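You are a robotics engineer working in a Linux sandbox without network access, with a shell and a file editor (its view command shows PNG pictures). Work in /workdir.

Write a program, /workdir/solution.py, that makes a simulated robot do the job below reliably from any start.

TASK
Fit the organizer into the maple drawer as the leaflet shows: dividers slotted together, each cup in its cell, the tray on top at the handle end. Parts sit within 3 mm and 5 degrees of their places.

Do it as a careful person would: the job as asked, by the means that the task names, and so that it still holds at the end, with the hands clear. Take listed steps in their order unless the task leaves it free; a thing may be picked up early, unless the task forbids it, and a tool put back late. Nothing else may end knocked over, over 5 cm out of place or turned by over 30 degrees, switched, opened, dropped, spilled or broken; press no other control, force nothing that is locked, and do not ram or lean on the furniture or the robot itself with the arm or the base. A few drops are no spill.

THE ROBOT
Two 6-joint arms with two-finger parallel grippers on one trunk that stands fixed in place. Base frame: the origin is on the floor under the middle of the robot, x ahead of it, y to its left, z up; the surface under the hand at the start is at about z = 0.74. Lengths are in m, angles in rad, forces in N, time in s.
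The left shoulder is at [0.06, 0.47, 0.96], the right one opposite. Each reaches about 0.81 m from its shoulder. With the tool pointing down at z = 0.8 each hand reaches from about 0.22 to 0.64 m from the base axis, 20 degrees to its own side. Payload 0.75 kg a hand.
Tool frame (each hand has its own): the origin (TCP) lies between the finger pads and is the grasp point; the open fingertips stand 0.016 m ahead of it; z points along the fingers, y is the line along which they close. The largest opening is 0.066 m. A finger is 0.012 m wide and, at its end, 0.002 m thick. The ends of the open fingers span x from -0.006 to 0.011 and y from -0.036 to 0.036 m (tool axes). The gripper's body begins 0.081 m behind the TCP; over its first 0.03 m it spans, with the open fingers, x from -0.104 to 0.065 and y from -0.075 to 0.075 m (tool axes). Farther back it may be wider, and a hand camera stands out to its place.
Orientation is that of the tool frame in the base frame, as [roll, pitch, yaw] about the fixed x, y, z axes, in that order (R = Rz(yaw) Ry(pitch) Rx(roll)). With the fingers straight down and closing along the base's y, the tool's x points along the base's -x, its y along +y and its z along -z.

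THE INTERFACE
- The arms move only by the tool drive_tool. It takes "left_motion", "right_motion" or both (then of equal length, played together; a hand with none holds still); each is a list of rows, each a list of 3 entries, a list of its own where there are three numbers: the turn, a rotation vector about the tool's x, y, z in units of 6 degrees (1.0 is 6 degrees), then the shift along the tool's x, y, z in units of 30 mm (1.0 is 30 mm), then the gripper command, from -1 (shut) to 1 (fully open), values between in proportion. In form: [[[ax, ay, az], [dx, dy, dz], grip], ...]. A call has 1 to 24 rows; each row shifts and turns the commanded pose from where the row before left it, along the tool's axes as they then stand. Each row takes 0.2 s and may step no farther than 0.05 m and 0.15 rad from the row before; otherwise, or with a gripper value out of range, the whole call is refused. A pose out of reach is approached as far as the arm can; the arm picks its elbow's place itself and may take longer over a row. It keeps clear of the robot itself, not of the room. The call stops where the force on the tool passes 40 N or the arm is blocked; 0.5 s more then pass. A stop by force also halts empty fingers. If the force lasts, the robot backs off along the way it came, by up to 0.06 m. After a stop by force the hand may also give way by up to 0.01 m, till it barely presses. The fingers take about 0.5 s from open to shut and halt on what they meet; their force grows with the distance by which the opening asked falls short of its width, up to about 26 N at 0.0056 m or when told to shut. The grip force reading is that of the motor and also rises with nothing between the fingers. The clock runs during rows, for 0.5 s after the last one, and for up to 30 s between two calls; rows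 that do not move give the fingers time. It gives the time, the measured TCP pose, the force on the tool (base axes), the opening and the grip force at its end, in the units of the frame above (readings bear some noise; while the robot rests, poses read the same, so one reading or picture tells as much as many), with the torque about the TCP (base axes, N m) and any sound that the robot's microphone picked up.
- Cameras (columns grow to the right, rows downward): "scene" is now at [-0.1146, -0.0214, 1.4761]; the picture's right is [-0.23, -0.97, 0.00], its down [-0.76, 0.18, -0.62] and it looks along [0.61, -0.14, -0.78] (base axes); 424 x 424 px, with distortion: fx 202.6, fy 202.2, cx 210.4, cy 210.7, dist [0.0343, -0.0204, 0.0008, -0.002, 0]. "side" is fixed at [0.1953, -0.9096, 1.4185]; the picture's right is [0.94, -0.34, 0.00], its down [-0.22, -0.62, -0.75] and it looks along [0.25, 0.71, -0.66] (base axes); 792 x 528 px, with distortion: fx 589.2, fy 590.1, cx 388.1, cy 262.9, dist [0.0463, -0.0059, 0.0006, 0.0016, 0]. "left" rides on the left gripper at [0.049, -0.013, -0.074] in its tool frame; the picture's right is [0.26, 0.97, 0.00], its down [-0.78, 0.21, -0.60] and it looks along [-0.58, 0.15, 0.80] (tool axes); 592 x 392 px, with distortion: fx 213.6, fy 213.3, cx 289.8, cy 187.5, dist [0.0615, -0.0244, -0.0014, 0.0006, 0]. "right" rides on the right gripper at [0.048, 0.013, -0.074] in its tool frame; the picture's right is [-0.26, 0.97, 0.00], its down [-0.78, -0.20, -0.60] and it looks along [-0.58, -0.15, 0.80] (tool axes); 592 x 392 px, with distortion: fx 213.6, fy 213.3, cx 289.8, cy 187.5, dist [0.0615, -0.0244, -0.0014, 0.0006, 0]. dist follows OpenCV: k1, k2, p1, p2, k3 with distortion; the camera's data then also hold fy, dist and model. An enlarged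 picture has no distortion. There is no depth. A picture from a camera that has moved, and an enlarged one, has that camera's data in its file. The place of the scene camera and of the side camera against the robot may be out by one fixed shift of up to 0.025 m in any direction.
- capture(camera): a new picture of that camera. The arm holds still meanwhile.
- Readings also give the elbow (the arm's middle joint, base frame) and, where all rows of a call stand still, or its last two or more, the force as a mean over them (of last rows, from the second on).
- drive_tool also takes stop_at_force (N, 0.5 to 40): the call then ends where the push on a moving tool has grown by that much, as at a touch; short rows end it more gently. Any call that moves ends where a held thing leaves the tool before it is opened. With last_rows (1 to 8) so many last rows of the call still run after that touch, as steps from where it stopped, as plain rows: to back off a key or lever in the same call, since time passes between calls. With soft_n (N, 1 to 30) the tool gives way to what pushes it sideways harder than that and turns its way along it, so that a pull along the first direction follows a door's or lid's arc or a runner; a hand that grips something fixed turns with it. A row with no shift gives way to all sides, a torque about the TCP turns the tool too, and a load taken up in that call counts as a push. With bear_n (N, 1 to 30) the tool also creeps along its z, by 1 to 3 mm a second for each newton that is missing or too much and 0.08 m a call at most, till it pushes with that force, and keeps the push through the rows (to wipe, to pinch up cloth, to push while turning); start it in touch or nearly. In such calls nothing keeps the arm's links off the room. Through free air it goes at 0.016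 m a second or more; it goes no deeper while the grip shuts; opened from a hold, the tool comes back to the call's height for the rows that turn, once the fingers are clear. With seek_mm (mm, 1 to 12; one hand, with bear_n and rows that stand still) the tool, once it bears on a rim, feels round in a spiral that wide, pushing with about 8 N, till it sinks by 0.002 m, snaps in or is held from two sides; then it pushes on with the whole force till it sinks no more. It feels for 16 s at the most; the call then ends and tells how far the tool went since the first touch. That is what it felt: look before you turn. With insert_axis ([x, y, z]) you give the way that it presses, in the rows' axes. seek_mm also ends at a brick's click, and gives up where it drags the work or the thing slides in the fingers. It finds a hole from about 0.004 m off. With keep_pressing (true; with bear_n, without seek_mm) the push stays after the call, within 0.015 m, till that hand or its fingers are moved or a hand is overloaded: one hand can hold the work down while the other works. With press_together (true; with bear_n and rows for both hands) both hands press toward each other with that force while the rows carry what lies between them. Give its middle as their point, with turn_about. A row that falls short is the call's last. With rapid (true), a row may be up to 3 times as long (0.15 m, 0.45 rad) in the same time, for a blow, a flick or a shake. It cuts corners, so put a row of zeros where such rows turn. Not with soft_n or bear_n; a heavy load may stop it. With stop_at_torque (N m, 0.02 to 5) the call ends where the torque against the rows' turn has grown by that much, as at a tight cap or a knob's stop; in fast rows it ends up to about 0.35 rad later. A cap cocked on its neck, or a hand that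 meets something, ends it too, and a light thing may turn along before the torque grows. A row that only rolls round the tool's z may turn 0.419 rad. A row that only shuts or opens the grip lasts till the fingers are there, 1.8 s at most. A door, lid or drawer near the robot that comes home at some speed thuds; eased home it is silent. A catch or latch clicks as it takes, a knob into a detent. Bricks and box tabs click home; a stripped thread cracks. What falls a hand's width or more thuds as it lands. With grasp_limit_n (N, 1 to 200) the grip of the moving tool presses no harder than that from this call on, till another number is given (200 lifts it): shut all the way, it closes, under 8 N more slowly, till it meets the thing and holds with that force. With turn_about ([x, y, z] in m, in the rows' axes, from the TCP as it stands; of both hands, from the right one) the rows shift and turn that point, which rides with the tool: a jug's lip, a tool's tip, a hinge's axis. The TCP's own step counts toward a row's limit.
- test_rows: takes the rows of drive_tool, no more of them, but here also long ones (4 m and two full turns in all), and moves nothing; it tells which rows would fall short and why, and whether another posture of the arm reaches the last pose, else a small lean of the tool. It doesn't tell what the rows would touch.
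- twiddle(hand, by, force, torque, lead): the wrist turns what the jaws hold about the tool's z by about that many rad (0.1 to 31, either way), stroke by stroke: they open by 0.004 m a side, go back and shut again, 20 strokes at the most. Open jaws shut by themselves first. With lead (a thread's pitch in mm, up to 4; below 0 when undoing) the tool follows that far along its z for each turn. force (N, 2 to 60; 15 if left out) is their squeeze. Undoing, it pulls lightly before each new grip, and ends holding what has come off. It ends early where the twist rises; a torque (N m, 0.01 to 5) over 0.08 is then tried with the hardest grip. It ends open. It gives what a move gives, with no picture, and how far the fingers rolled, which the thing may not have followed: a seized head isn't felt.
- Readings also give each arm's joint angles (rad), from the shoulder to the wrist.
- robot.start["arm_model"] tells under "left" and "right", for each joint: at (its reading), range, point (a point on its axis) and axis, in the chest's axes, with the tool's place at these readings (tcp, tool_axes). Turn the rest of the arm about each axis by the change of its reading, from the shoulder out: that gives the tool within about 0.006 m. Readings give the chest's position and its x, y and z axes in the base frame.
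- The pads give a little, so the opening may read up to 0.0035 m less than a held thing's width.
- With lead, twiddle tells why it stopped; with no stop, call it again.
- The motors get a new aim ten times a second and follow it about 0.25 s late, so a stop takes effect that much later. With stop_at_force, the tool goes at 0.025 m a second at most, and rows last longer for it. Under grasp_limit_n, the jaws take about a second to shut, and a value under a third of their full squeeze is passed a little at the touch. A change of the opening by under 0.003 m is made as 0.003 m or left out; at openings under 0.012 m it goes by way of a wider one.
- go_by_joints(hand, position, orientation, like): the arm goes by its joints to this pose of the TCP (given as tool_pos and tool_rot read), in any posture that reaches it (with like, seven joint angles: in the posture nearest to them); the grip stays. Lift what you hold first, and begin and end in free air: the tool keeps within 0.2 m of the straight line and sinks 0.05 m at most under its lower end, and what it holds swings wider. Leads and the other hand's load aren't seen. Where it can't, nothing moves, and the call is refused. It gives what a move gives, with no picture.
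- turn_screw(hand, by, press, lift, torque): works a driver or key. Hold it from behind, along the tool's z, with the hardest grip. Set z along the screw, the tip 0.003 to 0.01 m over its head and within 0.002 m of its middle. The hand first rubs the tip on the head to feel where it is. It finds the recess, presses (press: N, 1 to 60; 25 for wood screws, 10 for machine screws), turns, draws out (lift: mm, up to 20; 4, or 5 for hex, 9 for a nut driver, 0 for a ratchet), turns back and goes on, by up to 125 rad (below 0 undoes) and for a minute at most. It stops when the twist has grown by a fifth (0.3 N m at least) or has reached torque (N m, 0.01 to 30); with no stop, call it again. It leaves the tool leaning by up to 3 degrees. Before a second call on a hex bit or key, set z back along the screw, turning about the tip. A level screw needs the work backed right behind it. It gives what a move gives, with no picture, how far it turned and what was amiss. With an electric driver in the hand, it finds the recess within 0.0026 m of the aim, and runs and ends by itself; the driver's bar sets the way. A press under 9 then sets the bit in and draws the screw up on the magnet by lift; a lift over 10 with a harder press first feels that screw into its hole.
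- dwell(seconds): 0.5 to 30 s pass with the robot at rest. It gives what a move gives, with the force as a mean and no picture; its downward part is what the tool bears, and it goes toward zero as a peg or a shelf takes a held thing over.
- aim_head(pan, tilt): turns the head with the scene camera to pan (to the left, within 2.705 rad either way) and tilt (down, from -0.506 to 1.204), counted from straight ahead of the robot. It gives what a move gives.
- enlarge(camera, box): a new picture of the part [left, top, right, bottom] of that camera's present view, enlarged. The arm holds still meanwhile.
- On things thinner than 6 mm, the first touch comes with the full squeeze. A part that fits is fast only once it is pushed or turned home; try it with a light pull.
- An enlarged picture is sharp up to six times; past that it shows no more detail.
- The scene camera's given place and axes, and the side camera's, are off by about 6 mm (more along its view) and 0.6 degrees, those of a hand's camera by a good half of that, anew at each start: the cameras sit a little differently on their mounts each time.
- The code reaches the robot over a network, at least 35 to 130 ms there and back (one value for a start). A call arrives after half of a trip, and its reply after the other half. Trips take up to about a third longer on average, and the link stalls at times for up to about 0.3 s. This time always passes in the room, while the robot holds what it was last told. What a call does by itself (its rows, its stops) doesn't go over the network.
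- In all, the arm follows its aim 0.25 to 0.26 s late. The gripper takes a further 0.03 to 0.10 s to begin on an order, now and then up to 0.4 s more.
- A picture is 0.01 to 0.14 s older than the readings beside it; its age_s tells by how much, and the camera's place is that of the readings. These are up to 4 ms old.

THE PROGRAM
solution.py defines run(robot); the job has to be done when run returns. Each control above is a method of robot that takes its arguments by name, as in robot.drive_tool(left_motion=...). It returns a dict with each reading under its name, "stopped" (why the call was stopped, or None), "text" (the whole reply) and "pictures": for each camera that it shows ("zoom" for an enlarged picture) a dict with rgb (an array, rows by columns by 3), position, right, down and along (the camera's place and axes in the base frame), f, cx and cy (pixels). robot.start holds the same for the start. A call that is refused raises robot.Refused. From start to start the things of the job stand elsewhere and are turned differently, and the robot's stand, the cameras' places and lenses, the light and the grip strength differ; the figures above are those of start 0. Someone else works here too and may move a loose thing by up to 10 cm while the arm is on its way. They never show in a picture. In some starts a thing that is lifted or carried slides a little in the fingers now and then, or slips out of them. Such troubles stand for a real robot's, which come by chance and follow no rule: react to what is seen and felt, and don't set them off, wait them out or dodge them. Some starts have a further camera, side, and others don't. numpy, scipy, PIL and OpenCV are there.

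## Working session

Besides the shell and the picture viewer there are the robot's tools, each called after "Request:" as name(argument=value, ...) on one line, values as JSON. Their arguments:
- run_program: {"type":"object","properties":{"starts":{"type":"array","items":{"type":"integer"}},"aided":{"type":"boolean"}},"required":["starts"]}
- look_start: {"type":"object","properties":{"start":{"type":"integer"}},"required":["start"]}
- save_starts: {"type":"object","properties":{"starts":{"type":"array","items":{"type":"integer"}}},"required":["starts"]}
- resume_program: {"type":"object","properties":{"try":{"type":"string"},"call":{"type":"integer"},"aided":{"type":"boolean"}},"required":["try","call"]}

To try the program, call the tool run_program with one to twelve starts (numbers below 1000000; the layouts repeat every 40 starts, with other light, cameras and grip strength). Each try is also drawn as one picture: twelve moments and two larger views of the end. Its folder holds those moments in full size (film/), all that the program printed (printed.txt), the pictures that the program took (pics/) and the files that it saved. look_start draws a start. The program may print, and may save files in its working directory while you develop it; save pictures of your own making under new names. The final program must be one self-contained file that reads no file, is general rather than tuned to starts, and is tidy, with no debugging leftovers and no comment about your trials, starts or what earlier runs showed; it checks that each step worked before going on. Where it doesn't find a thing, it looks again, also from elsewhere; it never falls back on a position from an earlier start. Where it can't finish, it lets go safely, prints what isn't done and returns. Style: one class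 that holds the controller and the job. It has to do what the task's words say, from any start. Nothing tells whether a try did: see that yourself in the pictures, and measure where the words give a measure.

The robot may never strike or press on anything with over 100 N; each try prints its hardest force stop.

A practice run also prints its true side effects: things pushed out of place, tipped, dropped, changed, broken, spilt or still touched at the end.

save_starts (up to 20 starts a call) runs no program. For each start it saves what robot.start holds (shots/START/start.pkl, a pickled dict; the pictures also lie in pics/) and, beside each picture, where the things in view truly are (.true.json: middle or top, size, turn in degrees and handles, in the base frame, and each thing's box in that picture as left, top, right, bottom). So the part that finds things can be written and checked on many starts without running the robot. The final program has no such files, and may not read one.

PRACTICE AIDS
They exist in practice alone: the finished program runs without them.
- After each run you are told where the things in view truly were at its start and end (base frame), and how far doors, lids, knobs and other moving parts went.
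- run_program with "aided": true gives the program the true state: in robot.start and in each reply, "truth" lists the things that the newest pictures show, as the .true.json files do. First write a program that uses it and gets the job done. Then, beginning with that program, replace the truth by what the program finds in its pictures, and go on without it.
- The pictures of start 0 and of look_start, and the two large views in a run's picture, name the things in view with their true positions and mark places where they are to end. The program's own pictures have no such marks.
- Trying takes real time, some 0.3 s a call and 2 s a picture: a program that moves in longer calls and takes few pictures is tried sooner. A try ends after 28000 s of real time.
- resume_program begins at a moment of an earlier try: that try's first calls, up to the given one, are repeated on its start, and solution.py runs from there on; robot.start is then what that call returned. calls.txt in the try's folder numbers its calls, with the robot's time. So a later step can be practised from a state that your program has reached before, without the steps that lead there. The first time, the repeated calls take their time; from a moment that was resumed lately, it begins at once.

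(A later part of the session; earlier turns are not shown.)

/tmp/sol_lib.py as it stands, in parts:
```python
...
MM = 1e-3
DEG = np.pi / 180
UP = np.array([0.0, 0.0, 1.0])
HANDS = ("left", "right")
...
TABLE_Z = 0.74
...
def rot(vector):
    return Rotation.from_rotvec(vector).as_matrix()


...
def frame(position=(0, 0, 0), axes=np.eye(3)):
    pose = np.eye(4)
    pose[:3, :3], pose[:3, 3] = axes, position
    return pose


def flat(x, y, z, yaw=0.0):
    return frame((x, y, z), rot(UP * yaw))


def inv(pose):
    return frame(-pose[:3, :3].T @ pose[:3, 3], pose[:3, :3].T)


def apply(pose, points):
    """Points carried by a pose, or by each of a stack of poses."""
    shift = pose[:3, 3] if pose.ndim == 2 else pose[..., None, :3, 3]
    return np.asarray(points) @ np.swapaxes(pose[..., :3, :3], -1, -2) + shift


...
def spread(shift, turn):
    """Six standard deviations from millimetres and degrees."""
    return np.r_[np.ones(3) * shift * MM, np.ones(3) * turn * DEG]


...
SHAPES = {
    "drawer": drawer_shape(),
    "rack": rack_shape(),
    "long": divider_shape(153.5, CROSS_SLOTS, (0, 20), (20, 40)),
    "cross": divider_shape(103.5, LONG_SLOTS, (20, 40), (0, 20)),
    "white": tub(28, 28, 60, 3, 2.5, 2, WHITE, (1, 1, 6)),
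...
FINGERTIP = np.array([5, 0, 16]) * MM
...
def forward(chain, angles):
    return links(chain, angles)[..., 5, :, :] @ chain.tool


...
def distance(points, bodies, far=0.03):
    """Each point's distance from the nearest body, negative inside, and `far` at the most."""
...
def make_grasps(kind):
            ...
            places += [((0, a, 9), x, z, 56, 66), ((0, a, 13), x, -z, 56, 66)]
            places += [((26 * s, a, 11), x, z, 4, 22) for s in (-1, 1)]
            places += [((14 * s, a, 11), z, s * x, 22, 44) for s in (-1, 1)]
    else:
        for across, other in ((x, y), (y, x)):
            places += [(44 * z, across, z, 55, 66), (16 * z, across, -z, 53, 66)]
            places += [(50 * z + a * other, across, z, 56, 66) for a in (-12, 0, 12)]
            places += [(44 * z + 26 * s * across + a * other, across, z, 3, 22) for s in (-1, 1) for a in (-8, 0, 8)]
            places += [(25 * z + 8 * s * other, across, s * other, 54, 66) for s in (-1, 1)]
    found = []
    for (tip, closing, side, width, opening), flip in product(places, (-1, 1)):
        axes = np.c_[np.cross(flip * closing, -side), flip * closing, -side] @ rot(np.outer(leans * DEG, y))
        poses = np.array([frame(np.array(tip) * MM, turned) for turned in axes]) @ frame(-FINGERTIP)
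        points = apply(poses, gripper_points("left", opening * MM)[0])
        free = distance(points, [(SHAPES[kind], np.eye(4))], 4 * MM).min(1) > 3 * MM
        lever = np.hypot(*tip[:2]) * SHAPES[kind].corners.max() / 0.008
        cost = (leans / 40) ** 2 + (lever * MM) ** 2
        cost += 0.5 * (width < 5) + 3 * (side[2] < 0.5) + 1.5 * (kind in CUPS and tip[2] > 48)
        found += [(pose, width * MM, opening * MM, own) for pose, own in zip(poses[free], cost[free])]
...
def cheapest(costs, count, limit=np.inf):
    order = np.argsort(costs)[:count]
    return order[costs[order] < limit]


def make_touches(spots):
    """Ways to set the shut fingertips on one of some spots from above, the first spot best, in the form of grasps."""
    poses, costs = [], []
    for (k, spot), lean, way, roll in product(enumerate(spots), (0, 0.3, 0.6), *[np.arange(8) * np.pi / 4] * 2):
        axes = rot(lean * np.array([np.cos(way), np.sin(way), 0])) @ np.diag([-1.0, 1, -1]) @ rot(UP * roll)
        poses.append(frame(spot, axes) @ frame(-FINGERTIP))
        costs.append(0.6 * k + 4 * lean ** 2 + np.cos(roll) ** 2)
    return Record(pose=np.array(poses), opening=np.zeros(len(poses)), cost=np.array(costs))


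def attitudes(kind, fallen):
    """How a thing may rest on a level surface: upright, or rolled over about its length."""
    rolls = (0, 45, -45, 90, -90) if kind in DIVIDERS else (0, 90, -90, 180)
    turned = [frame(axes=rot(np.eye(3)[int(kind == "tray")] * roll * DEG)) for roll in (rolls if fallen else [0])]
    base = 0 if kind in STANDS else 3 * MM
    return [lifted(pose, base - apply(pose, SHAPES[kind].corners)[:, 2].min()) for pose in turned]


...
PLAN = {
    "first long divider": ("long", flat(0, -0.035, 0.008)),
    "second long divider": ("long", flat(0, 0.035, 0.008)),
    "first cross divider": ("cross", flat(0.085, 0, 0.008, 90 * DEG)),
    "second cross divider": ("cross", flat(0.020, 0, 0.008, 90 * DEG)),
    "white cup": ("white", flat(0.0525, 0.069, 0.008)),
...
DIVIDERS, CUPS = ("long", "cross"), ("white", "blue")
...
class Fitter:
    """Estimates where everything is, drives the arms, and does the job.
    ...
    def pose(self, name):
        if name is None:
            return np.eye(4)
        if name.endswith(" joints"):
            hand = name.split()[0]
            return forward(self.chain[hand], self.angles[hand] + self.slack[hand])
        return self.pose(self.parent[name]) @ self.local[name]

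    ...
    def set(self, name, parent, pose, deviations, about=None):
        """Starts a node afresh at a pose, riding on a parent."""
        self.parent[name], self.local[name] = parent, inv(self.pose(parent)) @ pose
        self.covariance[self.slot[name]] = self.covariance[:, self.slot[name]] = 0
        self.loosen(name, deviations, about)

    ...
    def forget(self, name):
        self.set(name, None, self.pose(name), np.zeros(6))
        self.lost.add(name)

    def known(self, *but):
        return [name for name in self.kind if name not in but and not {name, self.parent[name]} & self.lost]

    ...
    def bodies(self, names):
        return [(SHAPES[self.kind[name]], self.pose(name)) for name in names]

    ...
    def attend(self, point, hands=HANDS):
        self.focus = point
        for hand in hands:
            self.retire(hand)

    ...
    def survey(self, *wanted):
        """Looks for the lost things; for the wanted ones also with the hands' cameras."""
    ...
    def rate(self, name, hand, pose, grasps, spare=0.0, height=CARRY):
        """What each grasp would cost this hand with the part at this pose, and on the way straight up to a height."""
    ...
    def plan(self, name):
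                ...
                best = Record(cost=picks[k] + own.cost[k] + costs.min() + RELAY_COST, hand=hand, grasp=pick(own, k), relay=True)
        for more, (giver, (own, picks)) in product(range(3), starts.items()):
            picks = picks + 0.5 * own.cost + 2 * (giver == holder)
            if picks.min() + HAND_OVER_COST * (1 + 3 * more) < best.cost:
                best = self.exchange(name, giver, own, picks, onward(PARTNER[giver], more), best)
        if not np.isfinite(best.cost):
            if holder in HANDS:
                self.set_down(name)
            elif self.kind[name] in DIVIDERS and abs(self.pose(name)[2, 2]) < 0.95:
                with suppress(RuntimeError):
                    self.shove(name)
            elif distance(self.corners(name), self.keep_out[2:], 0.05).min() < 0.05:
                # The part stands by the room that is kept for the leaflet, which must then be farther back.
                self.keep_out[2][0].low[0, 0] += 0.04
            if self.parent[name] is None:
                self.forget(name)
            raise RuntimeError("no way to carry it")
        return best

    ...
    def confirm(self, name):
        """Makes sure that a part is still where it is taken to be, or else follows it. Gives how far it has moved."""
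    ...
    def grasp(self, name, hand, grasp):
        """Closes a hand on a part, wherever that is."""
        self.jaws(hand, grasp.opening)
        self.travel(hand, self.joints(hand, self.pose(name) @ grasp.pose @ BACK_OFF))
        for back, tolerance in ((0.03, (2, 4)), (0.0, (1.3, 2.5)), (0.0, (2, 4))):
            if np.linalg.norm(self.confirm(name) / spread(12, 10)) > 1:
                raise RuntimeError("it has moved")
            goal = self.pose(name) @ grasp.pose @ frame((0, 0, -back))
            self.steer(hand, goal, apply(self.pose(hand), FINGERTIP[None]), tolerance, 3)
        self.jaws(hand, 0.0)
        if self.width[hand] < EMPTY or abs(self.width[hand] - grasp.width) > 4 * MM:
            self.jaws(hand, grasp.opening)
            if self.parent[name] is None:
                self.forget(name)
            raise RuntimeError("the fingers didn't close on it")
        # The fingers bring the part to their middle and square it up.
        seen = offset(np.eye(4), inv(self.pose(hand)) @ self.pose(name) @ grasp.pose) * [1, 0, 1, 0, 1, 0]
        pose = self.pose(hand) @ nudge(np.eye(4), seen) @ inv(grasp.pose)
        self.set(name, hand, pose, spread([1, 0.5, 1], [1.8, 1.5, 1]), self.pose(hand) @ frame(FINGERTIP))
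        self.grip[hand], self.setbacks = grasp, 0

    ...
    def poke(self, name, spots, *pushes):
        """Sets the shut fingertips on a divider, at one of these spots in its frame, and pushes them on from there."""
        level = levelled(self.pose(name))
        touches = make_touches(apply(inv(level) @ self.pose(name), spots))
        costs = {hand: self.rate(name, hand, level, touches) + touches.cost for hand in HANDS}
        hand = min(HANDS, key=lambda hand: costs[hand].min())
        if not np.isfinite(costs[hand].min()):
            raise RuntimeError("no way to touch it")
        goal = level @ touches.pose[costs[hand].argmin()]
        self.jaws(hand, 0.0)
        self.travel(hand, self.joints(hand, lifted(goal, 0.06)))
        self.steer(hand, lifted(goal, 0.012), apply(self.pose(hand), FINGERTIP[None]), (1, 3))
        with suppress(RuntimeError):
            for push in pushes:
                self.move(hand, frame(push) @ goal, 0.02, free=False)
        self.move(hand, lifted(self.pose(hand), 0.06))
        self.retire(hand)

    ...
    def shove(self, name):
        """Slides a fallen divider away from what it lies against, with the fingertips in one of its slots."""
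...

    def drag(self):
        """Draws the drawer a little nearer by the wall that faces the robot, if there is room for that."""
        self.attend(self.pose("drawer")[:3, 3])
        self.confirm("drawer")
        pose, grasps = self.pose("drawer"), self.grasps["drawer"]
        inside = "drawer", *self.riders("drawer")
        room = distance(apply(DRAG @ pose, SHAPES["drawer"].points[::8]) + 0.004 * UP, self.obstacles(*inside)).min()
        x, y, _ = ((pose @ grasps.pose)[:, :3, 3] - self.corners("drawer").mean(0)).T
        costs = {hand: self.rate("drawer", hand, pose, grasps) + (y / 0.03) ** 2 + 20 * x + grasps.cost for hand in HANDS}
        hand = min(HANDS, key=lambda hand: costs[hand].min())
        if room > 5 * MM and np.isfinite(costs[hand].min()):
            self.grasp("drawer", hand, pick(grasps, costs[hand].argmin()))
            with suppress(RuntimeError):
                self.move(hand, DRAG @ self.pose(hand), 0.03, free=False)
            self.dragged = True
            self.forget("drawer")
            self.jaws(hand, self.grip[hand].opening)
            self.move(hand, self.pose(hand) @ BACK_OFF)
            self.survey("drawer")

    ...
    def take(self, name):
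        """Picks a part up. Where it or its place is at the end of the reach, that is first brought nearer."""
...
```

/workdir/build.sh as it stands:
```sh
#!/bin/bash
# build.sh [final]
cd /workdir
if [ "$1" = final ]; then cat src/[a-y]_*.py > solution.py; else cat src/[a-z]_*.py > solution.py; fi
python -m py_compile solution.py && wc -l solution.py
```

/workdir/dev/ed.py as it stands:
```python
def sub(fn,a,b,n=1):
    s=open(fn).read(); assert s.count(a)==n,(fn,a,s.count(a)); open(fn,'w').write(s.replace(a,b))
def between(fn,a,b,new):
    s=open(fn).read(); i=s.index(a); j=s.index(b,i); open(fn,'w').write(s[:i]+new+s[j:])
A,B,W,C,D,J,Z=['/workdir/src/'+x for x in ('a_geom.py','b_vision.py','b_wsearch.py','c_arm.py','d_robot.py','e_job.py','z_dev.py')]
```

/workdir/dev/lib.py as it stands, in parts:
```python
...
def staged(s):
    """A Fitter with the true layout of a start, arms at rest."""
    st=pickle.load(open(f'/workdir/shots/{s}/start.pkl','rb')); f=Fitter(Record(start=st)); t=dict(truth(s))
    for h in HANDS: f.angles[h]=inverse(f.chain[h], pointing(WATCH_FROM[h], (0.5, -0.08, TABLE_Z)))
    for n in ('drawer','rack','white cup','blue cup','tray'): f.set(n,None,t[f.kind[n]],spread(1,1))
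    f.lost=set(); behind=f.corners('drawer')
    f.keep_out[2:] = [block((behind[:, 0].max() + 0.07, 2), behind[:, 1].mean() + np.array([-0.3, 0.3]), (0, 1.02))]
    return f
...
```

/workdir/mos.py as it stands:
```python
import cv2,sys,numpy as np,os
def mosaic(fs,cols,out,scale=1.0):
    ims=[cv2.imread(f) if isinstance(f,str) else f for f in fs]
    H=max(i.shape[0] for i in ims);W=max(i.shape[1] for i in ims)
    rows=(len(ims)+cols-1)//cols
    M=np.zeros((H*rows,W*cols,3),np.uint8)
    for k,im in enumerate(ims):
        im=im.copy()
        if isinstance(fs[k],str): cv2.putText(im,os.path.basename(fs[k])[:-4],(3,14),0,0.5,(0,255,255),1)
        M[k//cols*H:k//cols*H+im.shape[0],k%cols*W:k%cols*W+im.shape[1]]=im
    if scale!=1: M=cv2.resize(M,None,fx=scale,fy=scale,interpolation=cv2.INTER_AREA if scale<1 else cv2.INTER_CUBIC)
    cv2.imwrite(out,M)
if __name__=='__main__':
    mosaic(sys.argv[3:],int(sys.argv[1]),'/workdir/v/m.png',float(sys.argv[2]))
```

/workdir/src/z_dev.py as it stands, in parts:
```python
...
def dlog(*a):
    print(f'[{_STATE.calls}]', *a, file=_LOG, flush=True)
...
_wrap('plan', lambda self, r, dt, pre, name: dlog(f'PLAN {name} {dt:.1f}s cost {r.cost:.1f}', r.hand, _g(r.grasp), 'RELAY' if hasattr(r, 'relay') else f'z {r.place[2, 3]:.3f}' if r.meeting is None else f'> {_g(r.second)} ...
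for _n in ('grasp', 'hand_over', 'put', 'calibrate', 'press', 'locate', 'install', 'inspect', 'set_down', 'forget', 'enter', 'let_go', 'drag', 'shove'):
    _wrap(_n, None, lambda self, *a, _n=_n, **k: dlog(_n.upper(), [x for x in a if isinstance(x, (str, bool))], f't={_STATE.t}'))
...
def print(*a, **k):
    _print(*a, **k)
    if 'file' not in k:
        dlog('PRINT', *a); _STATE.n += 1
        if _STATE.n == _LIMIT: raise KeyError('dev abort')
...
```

```bash
cd /workdir; python - <<'E'
import sys; sys.path.insert(0,'dev')
from ed import *
sub(C,"""            places += [(25 * z + 8 * s * other, across, s * other, 54, 66) for s in (-1, 1)]
""","""            places += [(25 * z + 8 * s * other, across, s * other, 54, 66) for s in (-1, 1)]
            places += [(49 * z + 16 * s * other, across, s * other, 56, 66) for s in (-1, 1)]
""")
sub(C,"""    for (k, spot), lean, way, roll in product(enumerate(spots), (0, 0.3, 0.6), *[np.arange(8) * np.pi / 4] * 2):
""","""    leans, turns = (0, 0.3, 0.6, 0.8, 0.95), np.arange(0, 360, 15) * DEG
    for (k, spot), lean, way, roll in product(enumerate(spots), leans, turns, turns[::3]):
""")
sub(J,"""            elif self.kind[name] in DIVIDERS and abs(self.pose(name)[2, 2]) < 0.95:
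                with suppress(RuntimeError):
                    self.shove(name)
            elif distance(self.corners(name), self.keep_out[2:], 0.05).min() < 0.05:
                # The part stands by the room that is kept for the leaflet, which must then be farther back.
                self.keep_out[2][0].low[0, 0] += 0.04
""","""            elif self.kind[name] in DIVIDERS and abs(self.pose(name)[2, 2]) < 0.95:
                with suppress(RuntimeError):
                    self.shove(name)
            elif self.kind[name] not in DIVIDERS and all(np.isinf(picks.min()) for _, picks in starts.values()):
                self.rake(name)
""")
sub(J,'''        """Sets the shut fingertips on a divider, at one of these spots in its frame, and pushes them on from there."""
''','''        """Sets the shut fingertips on a part, at one of these spots in its frame, and pushes them on from there."""
''')
sub(J,"""        costs = {hand: self.rate(name, hand, level, touches) + touches.cost for hand in HANDS}
        hand = min(HANDS, key=lambda hand: costs[hand].min())
        if not np.isfinite(costs[hand].min()):
            raise RuntimeError("no way to touch it")
""","""        ends = level, frame(pushes[-1].clip((-1, -1, 0))) @ level
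        costs = {hand: sum(self.rate(name, hand, end, touches) for end in ends) / 2 + touches.cost for hand in HANDS}
        hand = min(HANDS, key=lambda hand: costs[hand].min())
        if not np.isfinite(costs[hand].min()):
            raise RuntimeError("no way to touch it")
""")
sub(J,'''    def drag(self):
''','''    def rake(self, name):
        """Draws a part that no hand can take nearer, where there is room, with the fingertips on its top."""
        corners, points = self.corners(name), apply(self.pose(name), SHAPES[self.kind[name]].points[::8])
        top = np.r_[corners[:, :2].mean(0), corners[:, 2].max()]
        home = min(((chain.points[1] - top) * [1, 1, 0] for chain in self.chain.values()), key=np.linalg.norm)
        home /= np.linalg.norm(home)
        turns = np.linspace(-1.5, 1.5, 7)
        ways = 0.04 * rot(np.outer(turns, UP)) @ home
        room = distance(points + 2 * ways[:, None], self.bodies(self.known(name))).min(1)
        spots, sink = apply(inv(self.pose(name)), top + np.outer((0, 8, 15, 21), home) * MM), -0.01 * UP
        for way in ways[cheapest(0.01 * np.abs(turns) - room, 3)]:
            with suppress(RuntimeError):
                self.poke(name, spots, sink, way + sink, 2 * way - sink)
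                return

    def drag(self):
''')
sub(J,"""        self.confirm(name)
        plan = self.plan(name)
""","""        self.confirm(name)
        if distance(self.corners(name), self.keep_out[2:]).min() < 0.01:
            # The part stands in the room that is kept for the leaflet, which must then be behind it.
            self.keep_out[2][0].low[0, 0] = self.corners(name)[:, 0].max() + 0.01
        plan = self.plan(name)
""")
sub(Z,"'drag', 'shove'):","'drag', 'shove', 'rake', 'poke'):")
E
cat > dev/t72.py <<'E'
import sys; sys.path.insert(0,'/workdir/dev')
from lib import *
class Stop(Exception): pass
def prep(layout):
    f=staged(layout)
    for n in list(PLAN)[:5]: f.set(n,'drawer',f.pose('drawer')@PLAN[n][1],spread(1,1))
    f.attend=lambda *a:None; f.confirm=lambda *a:None; f.dragged=True
    def grasp(name,hand,g): raise Stop(f'grasp {hand} tip {np.round(apply(g.pose,FINGERTIP)*1e3)} z {np.round(g.pose[:3,2],2)}')
    f.grasp=grasp
    def jaws(hand,o): pass
    def travel(hand,q):
        T=forward(f.chain[hand],q); raise Stop(f'rake {hand} tip {apply(T,FINGERTIP)-.06*UP} z {T[:3,2]} x {T[:3,0]} q {q}')
    f.jaws=jaws; f.travel=travel
    old=f.poke
    def poke(name,spots,*p): print('    poke',p[1]); old(name,spots,*p)
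    f.poke=poke
    return f
def go(f,x,y,yaw,att):
    p=flat(x,y,TABLE_Z-.003,yaw*DEG)@attitudes('blue',True)[att]; p[:2,3]-=(apply(p,np.array([0,0,.03]))-[x,y,0])[:2]
    f.set('blue cup',None,p,spread(1,1)); f.lost=set(); t=time.time()
    try: f.take('blue cup')
    except (Stop,RuntimeError) as e: print((x,y,yaw,att),'axis',p[:3,2],e,f'{time.time()-t:.1f}s',flush=True)
if __name__=='__main__':
    f=prep(21); go(f,.826,-.354,-106,0); go(f,.78,-.36,-106,1); go(f,.78,-.36,-106,2); go(f,.747,-.351,-105,0); go(f,.84,-.36,-106,0)
    f=prep(17); go(f,.766,-.233,-116,1); go(f,.766,-.233,-116,2); go(f,.756,-.28,-116,1);go(f,.75,-.33,-116,1)
E
python dev/t72.py
```

```text
    poke [-0.04  -0.006 -0.01 ]
    poke [-0.038  0.014 -0.01 ]
(0.826, -0.354, -106, 0) axis [0. 0. 1.] rake right tip [ 0.805 -0.357  0.8  ] z [ 0.813 -0.014 -0.582] x [-0.512 -0.491 -0.705] q [ 0.204  1.066  0.719 -0.42   0.454 -0.012] 1.1s
(0.78, -0.36, -106, 1) axis [-0.961  0.276  0.   ] grasp right tip [  0. -12.  50.] z [ 0.   -0.71 -0.71] 0.4s
(0.78, -0.36, -106, 2) axis [ 0.961 -0.276  0.   ] grasp right tip [ 0.  0. 16.] z [0.   0.57 0.82] 0.3s
(0.747, -0.351, -105, 0) axis [0. 0. 1.] grasp right tip [ 0. 12. 50.] z [ 0.    0.71 -0.71] 0.3s
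    poke [-0.04  -0.006 -0.01 ]
    poke [-0.037  0.014 -0.01 ]
    poke [-0.032 -0.024 -0.01 ]
(0.84, -0.36, -106, 0) axis [0. 0. 1.] no way to carry it 0.9s
    poke [-0.01  -0.039 -0.01 ]
(0.766, -0.233, -116, 1) axis [-0.899  0.438  0.   ] rake right tip [ 0.766 -0.233  0.796] z [ 0.678  0.234 -0.697] x [ 0.696 -0.508  0.507] q [ 0.328  1.068  0.665  0.004  0.607 -2.362] 0.6s
    poke [-0.01  -0.039 -0.01 ]
(0.766, -0.233, -116, 2) axis [ 0.899 -0.438  0.   ] rake right tip [ 0.766 -0.233  0.796] z [ 0.678  0.234 -0.697] x [ 0.696 -0.508  0.507] q [ 0.328  1.068  0.665  0.004  0.607 -2.362] 0.6s
    poke [-0.029 -0.028 -0.01 ]
(0.756, -0.28, -116, 1) axis [-0.899  0.438  0.   ] rake right tip [ 0.756 -0.28   0.796] z [ 0.595  0.401 -0.697] x [-0.773  0.523 -0.359] q [0.175 1.017 0.752 0.485 0.677 0.356] 0.6s
    poke [-0.039 -0.008 -0.01 ]
(0.75, -0.33, -116, 1) axis [-0.899  0.438  0.   ] rake right tip [ 0.75  -0.33   0.796] z [ 0.563  0.039 -0.825] x [ 0.748 -0.449  0.489] q [ 0.233  0.991  0.724 -0.124  0.836 -2.4  ] 0.6s
```

```bash
cd /workdir; cat > src/zz_tip.py <<'E'

_old_prepare = Fitter.prepare
def _prepare(self):
    _old_prepare(self)
    n = 'blue cup'
    self.survey(n); self.attend(self.pose(n)[:3, 3]); self.confirm(n)
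    p = self.pose(n)[:3, 3]
    if np.linalg.norm((p - self.chain['right'].points[1])[:2]) > 0.68: return
    rng = np.random.default_rng(int(abs(self.lens['scene']['f']) * 1000))
    pts = apply(self.pose(n), SHAPES['blue'].points[::8])
    for k in rng.permutation(4):
        way = (self.pose(n)[:3, :3] @ rot(UP * k * np.pi / 2))[:, 0] * [1, 1, 0]
        if distance(pts + 0.065 * way, self.bodies(self.known(n))).min() > 0.008 and (p + .06 * way)[0] > .3:
            dlog('STAGE', p, way)
            try: self.poke(n, [(0, 0, 0.06)], -0.01 * UP, 0.06 * way - 0.01 * UP, 0.11 * way + 0.01 * UP)
            except RuntimeError as e: dlog('stage failed', e); continue
            break
    self.forget(n)
Fitter.prepare = _prepare
Fitter.unlocked = lambda self: ['blue cup']
E
./build.sh
```

```text
1855 solution.py
```

Request:
run_program(starts=[261,17,0,11,5,33], aided=true)

```text
start 261: the program ran to its end; ended at 993 s after 657 calls; force stops 0; side effects: none; picture: runs/032_start261/film.png
truly, at the start (base frame, m): maple drawer case middle [0.576, -0.061, 0.79], turned -93.0 degrees; long divider middle [0.575, 0.352, 0.766], turned -3.0 degrees; cross divider middle [0.57, 0.268, 0.766], turned -3.0 degrees; long divider middle [0.573, 0.31, 0.766], turned -3.0 degrees; cross divider middle [0.568, 0.226, 0.766], turned -3.0 degrees; blue organizer cup middle [0.747, -0.351, 0.774], turned -105.0 degrees; white organizer cup middle [0.511, -0.331, 0.776], turned -102.0 degrees; sliding top tray middle [0.585, -0.465, 0.757], turned -101.0 degrees; divider board middle [0.571, 0.289, 0.75], turned -93.0 degrees
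truly, at the end (base frame, m): maple drawer case middle [0.576, -0.061, 0.79], turned -93.0 degrees; long divider middle [0.61, -0.09, 0.768], turned -92.0 degrees; cross divider middle [0.573, -0.109, 0.768], turned 177.0 degrees; long divider middle [0.54, -0.087, 0.768], turned -93.0 degrees; cross divider middle [0.572, -0.173, 0.768], turned 177.0 degrees; blue organizer cup middle [0.504, -0.138, 0.778], turned -94.0 degrees; white organizer cup middle [0.642, -0.143, 0.778], turned 178.0 degrees; sliding top tray middle [0.58, 0.011, 0.799], turned 87.0 degrees; divider board middle [0.572, 0.286, 0.75], turned -93.0 degrees; cup board middle [0.595, -0.419, 0.743], turned -101.0 degrees
Every part is in its place.
real 1755 cpu 258 calls 657 sim 992.8

start 17: the program ran to its end; ended at 942 s after 636 calls; force stops 0; side effects: none; picture: runs/032_start17/film.png
truly, at the start (base frame, m): maple drawer case middle [0.555, -0.071, 0.79], turned -90.0 degrees; long divider middle [0.562, 0.347, 0.766], turned -8.0 degrees; cross divider middle [0.55, 0.264, 0.766], turned -8.0 degrees; long divider middle [0.556, 0.306, 0.766], turned -8.0 degrees; cross divider middle [0.544, 0.222, 0.766], turned -8.0 degrees; blue organizer cup middle [0.689, -0.309, 0.774], turned 176.0 degrees; white organizer cup middle [0.467, -0.327, 0.776], turned -94.0 degrees; sliding top tray middle [0.522, -0.479, 0.757], turned -103.0 degrees; divider board middle [0.553, 0.285, 0.75], turned -98.0 degrees
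truly, at the end (base frame, m): maple drawer case middle [0.555, -0.07, 0.79], turned -90.0 degrees; long divider middle [0.59, -0.098, 0.768], turned -90.0 degrees; cross divider middle [0.555, -0.118, 0.768], turned -180.0 degrees; long divider middle [0.52, -0.098, 0.768], turned -90.0 degrees; cross divider middle [0.555, -0.183, 0.768], turned 180.0 degrees; blue organizer cup middle [0.485, -0.15, 0.778], turned -180.0 degrees; white organizer cup middle [0.623, -0.15, 0.778], turned 90.0 degrees; sliding top tray middle [0.555, 0.002, 0.799], turned -90.0 degrees; cup board middle [0.529, -0.407, 0.743], turned -88.0 degrees; divider board middle [0.553, 0.283, 0.75], turned -98.0 degrees
Every part is in its place.
real 1701 cpu 239 calls 636 sim 942.1

start 0: the program ran to its end; ended at 951 s after 665 calls; force stops 0; side effects: none; picture: runs/032_start0/film.png
truly, at the start (base frame, m): maple drawer case middle [0.449, -0.177, 0.79], turned 90.0 degrees; long divider middle [0.455, 0.249, 0.766], turned 19.0 degrees; cross divider middle [0.483, 0.17, 0.766], turned 19.0 degrees; long divider middle [0.469, 0.21, 0.766], turned 19.0 degrees; cross divider middle [0.496, 0.131, 0.766], turned 19.0 degrees; blue organizer cup middle [0.581, -0.431, 0.776], turned -43.0 degrees; white organizer cup middle [0.344, -0.465, 0.776], turned 14.0 degrees; sliding top tray middle [0.469, -0.547, 0.757], turned -86.0 degrees; divider board middle [0.476, 0.19, 0.75], turned -71.0 degrees; cup board middle [0.466, -0.5, 0.743], turned -86.0 degrees
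truly, at the end (base frame, m): maple drawer case middle [0.449, -0.176, 0.79], turned 90.0 degrees; long divider middle [0.414, -0.148, 0.768], turned 90.0 degrees; cross divider middle [0.449, -0.128, 0.768], turned 180.0 degrees; long divider middle [0.484, -0.149, 0.768], turned 90.0 degrees; cross divider middle [0.45, -0.063, 0.768], turned 180.0 degrees; blue organizer cup middle [0.518, -0.095, 0.778], turned -1.0 degrees; white organizer cup middle [0.379, -0.096, 0.778], turned -90.0 degrees; sliding top tray middle [0.449, -0.248, 0.799], turned 90.0 degrees; cup board middle [0.466, -0.5, 0.743], turned -86.0 degrees; divider board middle [0.476, 0.188, 0.75], turned -71.0 degrees
second long divider: as it now lies in the fingers, the hand can't take it all the way
Every part is in its place.
real 1770 cpu 256 calls 665 sim 950.5

start 11: the program ran to its end; ended at 1129 s after 719 calls; force stops 0; side effects: none; picture: runs/032_start11/film.png
truly, at the start (base frame, m): maple drawer case middle [0.598, -0.096, 0.79], turned -94.0 degrees; long divider middle [0.526, 0.298, 0.766], turned -4.0 degrees; cross divider middle [0.521, 0.214, 0.766], turned -4.0 degrees; long divider middle [0.523, 0.256, 0.766], turned -4.0 degrees; cross divider middle [0.518, 0.172, 0.766], turned -4.0 degrees; blue organizer cup middle [0.672, -0.39, 0.776], turned -87.0 degrees; white organizer cup middle [0.4, -0.335, 0.773], turned -95.0 degrees; sliding top tray middle [0.62, -0.482, 0.757], turned 90.0 degrees; divider board middle [0.522, 0.235, 0.75], turned -94.0 degrees
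truly, at the end (base frame, m): maple drawer case middle [0.6, -0.096, 0.79], turned -94.0 degrees; long divider middle [0.633, -0.125, 0.768], turned -94.0 degrees; cross divider middle [0.597, -0.143, 0.768], turned 176.0 degrees; long divider middle [0.563, -0.121, 0.768], turned -94.0 degrees; cross divider middle [0.592, -0.208, 0.768], turned 176.0 degrees; blue organizer cup middle [0.527, -0.171, 0.778], turned -94.0 degrees; white organizer cup middle [0.664, -0.18, 0.778], turned 86.0 degrees; sliding top tray middle [0.605, -0.023, 0.799], turned 87.0 degrees; divider board middle [0.522, 0.235, 0.75], turned -94.0 degrees; cup board middle [0.573, -0.425, 0.743], turned -93.0 degrees
second cross divider: it keeps catching
Every part is in its place.
real 2056 cpu 272 calls 719 sim 1128.6

start 5: the program ran to its end; ended at 902 s after 577 calls; force stops 0; side effects: none; picture: runs/032_start5/film.png
truly, at the start (base frame, m): maple drawer case middle [0.475, -0.022, 0.79], turned 90.0 degrees; long divider middle [0.421, 0.4, 0.766], turned 6.0 degrees; cross divider middle [0.43, 0.316, 0.766], turned 6.0 degrees; long divider middle [0.425, 0.358, 0.766], turned 6.0 degrees; cross divider middle [0.434, 0.275, 0.766], turned 6.0 degrees; blue organizer cup middle [0.584, -0.349, 0.776], turned 97.0 degrees; white organizer cup middle [0.407, -0.284, 0.776], turned 124.0 degrees; sliding top tray middle [0.521, -0.434, 0.757], turned -104.0 degrees; divider board middle [0.427, 0.337, 0.75], turned -84.0 degrees
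truly, at the end (base frame, m): maple drawer case middle [0.475, -0.022, 0.79], turned 91.0 degrees; long divider middle [0.439, 0.005, 0.768], turned 90.0 degrees; cross divider middle [0.475, 0.025, 0.768], turned -179.0 degrees; long divider middle [0.509, 0.006, 0.768], turned 90.0 degrees; cross divider middle [0.473, 0.091, 0.768], turned -180.0 degrees; blue organizer cup middle [0.543, 0.06, 0.778], turned -180.0 degrees; white organizer cup middle [0.405, 0.058, 0.778], turned 2.0 degrees; sliding top tray middle [0.476, -0.095, 0.799], turned 91.0 degrees; divider board middle [0.427, 0.337, 0.75], turned -84.0 degrees; cup board middle [0.532, -0.388, 0.743], turned -104.0 degrees
blue cup: the blue cup isn't where it was
Every part is in its place.
real 1728 cpu 323 calls 577 sim 902.3

start 33: the program ran to its end; ended at 1042 s after 667 calls; force stops 0; side effects: none; picture: runs/032_start33/film.png
truly, at the start (base frame, m): maple drawer case middle [0.577, -0.061, 0.79], turned -82.0 degrees; long divider middle [0.564, 0.346, 0.766], turned 9.0 degrees; cross divider middle [0.578, 0.263, 0.766], turned 9.0 degrees; long divider middle [0.571, 0.305, 0.766], turned 9.0 degrees; cross divider middle [0.584, 0.222, 0.766], turned 9.0 degrees; blue organizer cup middle [0.69, -0.407, 0.776], turned -99.0 degrees; white organizer cup middle [0.531, -0.363, 0.776], turned 100.0 degrees; sliding top tray middle [0.522, -0.48, 0.757], turned -105.0 degrees; divider board middle [0.574, 0.284, 0.75], turned -81.0 degrees
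truly, at the end (base frame, m): maple drawer case middle [0.555, -0.07, 0.79], turned -82.0 degrees; long divider middle [0.594, -0.092, 0.768], turned -82.0 degrees; cross divider middle [0.562, -0.116, 0.768], turned -172.0 degrees; long divider middle [0.524, -0.102, 0.768], turned -82.0 degrees; cross divider middle [0.57, -0.181, 0.768], turned -172.0 degrees; blue organizer cup middle [0.497, -0.159, 0.778], turned -82.0 degrees; white organizer cup middle [0.636, -0.14, 0.778], turned -172.0 degrees; sliding top tray middle [0.546, 0.002, 0.799], turned -82.0 degrees; cup board middle [0.534, -0.435, 0.743], turned -105.0 degrees; divider board middle [0.575, 0.283, 0.75], turned -81.0 degrees
Every part is in its place.
real 1784 cpu 254 calls 667 sim 1042.0
```

```bash
cd /workdir; mv src/zz_tip.py dev/tip.py; ./build.sh; cat dev/tip.py >> solution.py; python -m py_compile solution.py; tail -5 solution.py; grep -n "blue cup" runs/032_start261/dev.txt | cut -c1-200
```

```text
1855 solution.py
            except RuntimeError as e: dlog('stage failed', e); continue
            break
    self.forget(n)
Fitter.prepare = _prepare
Fitter.unlocked = lambda self: ['blue cup']
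76:[48] LOCATE ['blue cup'] t=112.1
467:[500] INSTALL ['blue cup'] t=774.0
473:[504] PLAN blue cup 0.3s cost 6.3 right tip [  0. -12.  50.] z [ 0.   -0.77 -0.64] w 56 z 0.008
474:[504] GRASP ['blue cup', 'right'] t=781.4
486:[521] PLAN blue cup 0.0s cost 1.3 right tip [ -0. -12.  50.] z [-0.01 -0.76 -0.65] w 0 z 0.008
487:[521] PUT ['blue cup'] t=797.5
511:[553] LET_GO ['blue cup', 'drawer'] t=840.6
517:[557] INSPECT ['blue cup'] t=850.9
602:[652] INSPECT ['first cross divider', 'second cross divider', 'white cup', 'blue cup', 'tray'] t=985.0
```

Request:
run_program(starts=[261,17,0,11,5,33])

```text
start 261: the program ran to its end; ended at 209 s after 126 calls; force stops 0; side effects: none; picture: runs/033_start261/film.png
truly, at the start (base frame, m): maple drawer case middle [0.576, -0.061, 0.79], turned -93.0 degrees; long divider middle [0.575, 0.352, 0.766], turned -3.0 degrees; cross divider middle [0.57, 0.268, 0.766], turned -3.0 degrees; long divider middle [0.573, 0.31, 0.766], turned -3.0 degrees; cross divider middle [0.568, 0.226, 0.766], turned -3.0 degrees; blue organizer cup middle [0.747, -0.351, 0.774], turned -105.0 degrees; white organizer cup middle [0.511, -0.331, 0.776], turned -102.0 degrees; sliding top tray middle [0.585, -0.465, 0.757], turned -101.0 degrees; divider board middle [0.571, 0.289, 0.75], turned -93.0 degrees
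truly, at the end (base frame, m): maple drawer case middle [0.576, -0.061, 0.79], turned -93.0 degrees; long divider middle [0.575, 0.352, 0.766], turned -3.0 degrees; cross divider middle [0.57, 0.268, 0.766], turned -3.0 degrees; long divider middle [0.573, 0.31, 0.766], turned -3.0 degrees; cross divider middle [0.568, 0.226, 0.766], turned -3.0 degrees; blue organizer cup middle [0.505, -0.139, 0.778], turned -93.0 degrees; white organizer cup middle [0.511, -0.331, 0.776], turned -102.0 degrees; sliding top tray middle [0.585, -0.465, 0.757], turned -101.0 degrees; divider board middle [0.571, 0.289, 0.75], turned -93.0 degrees; cup board middle [0.595, -0.419, 0.743], turned -101.0 degrees
Every part is in its place.
real 358 cpu 62 calls 126 sim 204.9

start 17: the program ran to its end; ended at 241 s after 146 calls; force stops 0; side effects: none; picture: runs/033_start17/film.png
truly, at the start (base frame, m): maple drawer case middle [0.555, -0.071, 0.79], turned -90.0 degrees; long divider middle [0.562, 0.347, 0.766], turned -8.0 degrees; cross divider middle [0.55, 0.264, 0.766], turned -8.0 degrees; long divider middle [0.556, 0.306, 0.766], turned -8.0 degrees; cross divider middle [0.544, 0.222, 0.766], turned -8.0 degrees; blue organizer cup middle [0.689, -0.309, 0.774], turned 176.0 degrees; white organizer cup middle [0.467, -0.327, 0.776], turned -94.0 degrees; sliding top tray middle [0.522, -0.479, 0.757], turned -103.0 degrees; divider board middle [0.553, 0.285, 0.75], turned -98.0 degrees
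truly, at the end (base frame, m): maple drawer case middle [0.555, -0.071, 0.79], turned -90.0 degrees; long divider middle [0.562, 0.347, 0.766], turned -8.0 degrees; cross divider middle [0.55, 0.264, 0.766], turned -8.0 degrees; long divider middle [0.556, 0.306, 0.766], turned -8.0 degrees; cross divider middle [0.544, 0.222, 0.766], turned -8.0 degrees; blue organizer cup middle [0.486, -0.15, 0.778], turned -90.0 degrees; white organizer cup middle [0.467, -0.327, 0.776], turned -94.0 degrees; sliding top tray middle [0.522, -0.479, 0.757], turned -103.0 degrees; cup board middle [0.529, -0.407, 0.743], turned -88.0 degrees; divider board middle [0.553, 0.285, 0.75], turned -98.0 degrees
Every part is in its place.
real 377 cpu 59 calls 146 sim 236.3

start 0: the program ran to its end; ended at 247 s after 148 calls; force stops 0; side effects: none; picture: runs/033_start0/film.png
truly, at the start (base frame, m): maple drawer case middle [0.449, -0.177, 0.79], turned 90.0 degrees; long divider middle [0.455, 0.249, 0.766], turned 19.0 degrees; cross divider middle [0.483, 0.17, 0.766], turned 19.0 degrees; long divider middle [0.469, 0.21, 0.766], turned 19.0 degrees; cross divider middle [0.496, 0.131, 0.766], turned 19.0 degrees; blue organizer cup middle [0.581, -0.431, 0.776], turned -43.0 degrees; white organizer cup middle [0.344, -0.465, 0.776], turned 14.0 degrees; sliding top tray middle [0.469, -0.547, 0.757], turned -86.0 degrees; divider board middle [0.476, 0.19, 0.75], turned -71.0 degrees; cup board middle [0.466, -0.5, 0.743], turned -86.0 degrees
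truly, at the end (base frame, m): maple drawer case middle [0.449, -0.177, 0.79], turned 90.0 degrees; long divider middle [0.455, 0.249, 0.766], turned 19.0 degrees; cross divider middle [0.483, 0.17, 0.766], turned 19.0 degrees; long divider middle [0.469, 0.21, 0.766], turned 19.0 degrees; cross divider middle [0.496, 0.131, 0.766], turned 19.0 degrees; blue organizer cup middle [0.519, -0.095, 0.778], turned -91.0 degrees; white organizer cup middle [0.344, -0.465, 0.776], turned 14.0 degrees; sliding top tray middle [0.469, -0.547, 0.757], turned -86.0 degrees; cup board middle [0.466, -0.5, 0.743], turned -86.0 degrees; divider board middle [0.476, 0.19, 0.75], turned -71.0 degrees
Every part is in its place.
real 411 cpu 63 calls 148 sim 241.6

start 11: the program ran to its end; ended at 245 s after 143 calls; force stops 0; side effects: none; picture: runs/033_start11/film.png
truly, at the start (base frame, m): maple drawer case middle [0.598, -0.096, 0.79], turned -94.0 degrees; long divider middle [0.526, 0.298, 0.766], turned -4.0 degrees; cross divider middle [0.521, 0.214, 0.766], turned -4.0 degrees; long divider middle [0.523, 0.256, 0.766], turned -4.0 degrees; cross divider middle [0.518, 0.172, 0.766], turned -4.0 degrees; blue organizer cup middle [0.672, -0.39, 0.776], turned -87.0 degrees; white organizer cup middle [0.4, -0.335, 0.773], turned -95.0 degrees; sliding top tray middle [0.62, -0.482, 0.757], turned 90.0 degrees; divider board middle [0.522, 0.235, 0.75], turned -94.0 degrees
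truly, at the end (base frame, m): maple drawer case middle [0.598, -0.096, 0.79], turned -94.0 degrees; long divider middle [0.526, 0.298, 0.766], turned -4.0 degrees; cross divider middle [0.521, 0.214, 0.766], turned -4.0 degrees; long divider middle [0.523, 0.256, 0.766], turned -4.0 degrees; cross divider middle [0.518, 0.172, 0.766], turned -4.0 degrees; blue organizer cup middle [0.524, -0.171, 0.778], turned -94.0 degrees; white organizer cup middle [0.4, -0.335, 0.773], turned -95.0 degrees; sliding top tray middle [0.62, -0.482, 0.757], turned 90.0 degrees; divider board middle [0.522, 0.235, 0.75], turned -94.0 degrees; cup board middle [0.573, -0.425, 0.743], turned -93.0 degrees
Every part is in its place.
real 419 cpu 63 calls 143 sim 240.7

start 5: the program ran to its end; ended at 295 s after 174 calls; force stops 0; side effects: none; picture: runs/033_start5/film.png
truly, at the start (base frame, m): maple drawer case middle [0.475, -0.022, 0.79], turned 90.0 degrees; long divider middle [0.421, 0.4, 0.766], turned 6.0 degrees; cross divider middle [0.43, 0.316, 0.766], turned 6.0 degrees; long divider middle [0.425, 0.358, 0.766], turned 6.0 degrees; cross divider middle [0.434, 0.275, 0.766], turned 6.0 degrees; blue organizer cup middle [0.584, -0.349, 0.776], turned 97.0 degrees; white organizer cup middle [0.407, -0.284, 0.776], turned 124.0 degrees; sliding top tray middle [0.521, -0.434, 0.757], turned -104.0 degrees; divider board middle [0.427, 0.337, 0.75], turned -84.0 degrees
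truly, at the end (base frame, m): maple drawer case middle [0.475, -0.022, 0.79], turned 90.0 degrees; long divider middle [0.421, 0.4, 0.766], turned 6.0 degrees; cross divider middle [0.43, 0.316, 0.766], turned 6.0 degrees; long divider middle [0.425, 0.358, 0.766], turned 6.0 degrees; cross divider middle [0.434, 0.275, 0.766], turned 6.0 degrees; blue organizer cup middle [0.542, 0.06, 0.778], turned 90.0 degrees; white organizer cup middle [0.407, -0.284, 0.776], turned 124.0 degrees; sliding top tray middle [0.521, -0.434, 0.757], turned -104.0 degrees; divider board middle [0.427, 0.337, 0.75], turned -84.0 degrees; cup board middle [0.532, -0.388, 0.743], turned -104.0 degrees
Every part is in its place.
real 485 cpu 88 calls 174 sim 289.9

start 33: the program ran to its end; ended at 279 s after 156 calls; force stops 0; side effects: none; picture: runs/033_start33/film.png
truly, at the start (base frame, m): maple drawer case middle [0.577, -0.061, 0.79], turned -82.0 degrees; long divider middle [0.564, 0.346, 0.766], turned 9.0 degrees; cross divider middle [0.578, 0.263, 0.766], turned 9.0 degrees; long divider middle [0.571, 0.305, 0.766], turned 9.0 degrees; cross divider middle [0.584, 0.222, 0.766], turned 9.0 degrees; blue organizer cup middle [0.69, -0.407, 0.776], turned -99.0 degrees; white organizer cup middle [0.531, -0.363, 0.776], turned 100.0 degrees; sliding top tray middle [0.522, -0.48, 0.757], turned -105.0 degrees; divider board middle [0.574, 0.284, 0.75], turned -81.0 degrees
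truly, at the end (base frame, m): maple drawer case middle [0.577, -0.061, 0.79], turned -82.0 degrees; long divider middle [0.564, 0.346, 0.766], turned 9.0 degrees; cross divider middle [0.578, 0.263, 0.766], turned 9.0 degrees; long divider middle [0.571, 0.305, 0.766], turned 9.0 degrees; cross divider middle [0.584, 0.222, 0.766], turned 9.0 degrees; blue organizer cup middle [0.52, -0.15, 0.778], turned 8.0 degrees; white organizer cup middle [0.531, -0.363, 0.776], turned 100.0 degrees; sliding top tray middle [0.522, -0.48, 0.757], turned -105.0 degrees; cup board middle [0.534, -0.435, 0.743], turned -105.0 degrees; divider board middle [0.574, 0.284, 0.75], turned -81.0 degrees
Every part is in its place.
real 455 cpu 67 calls 156 sim 275.3
```

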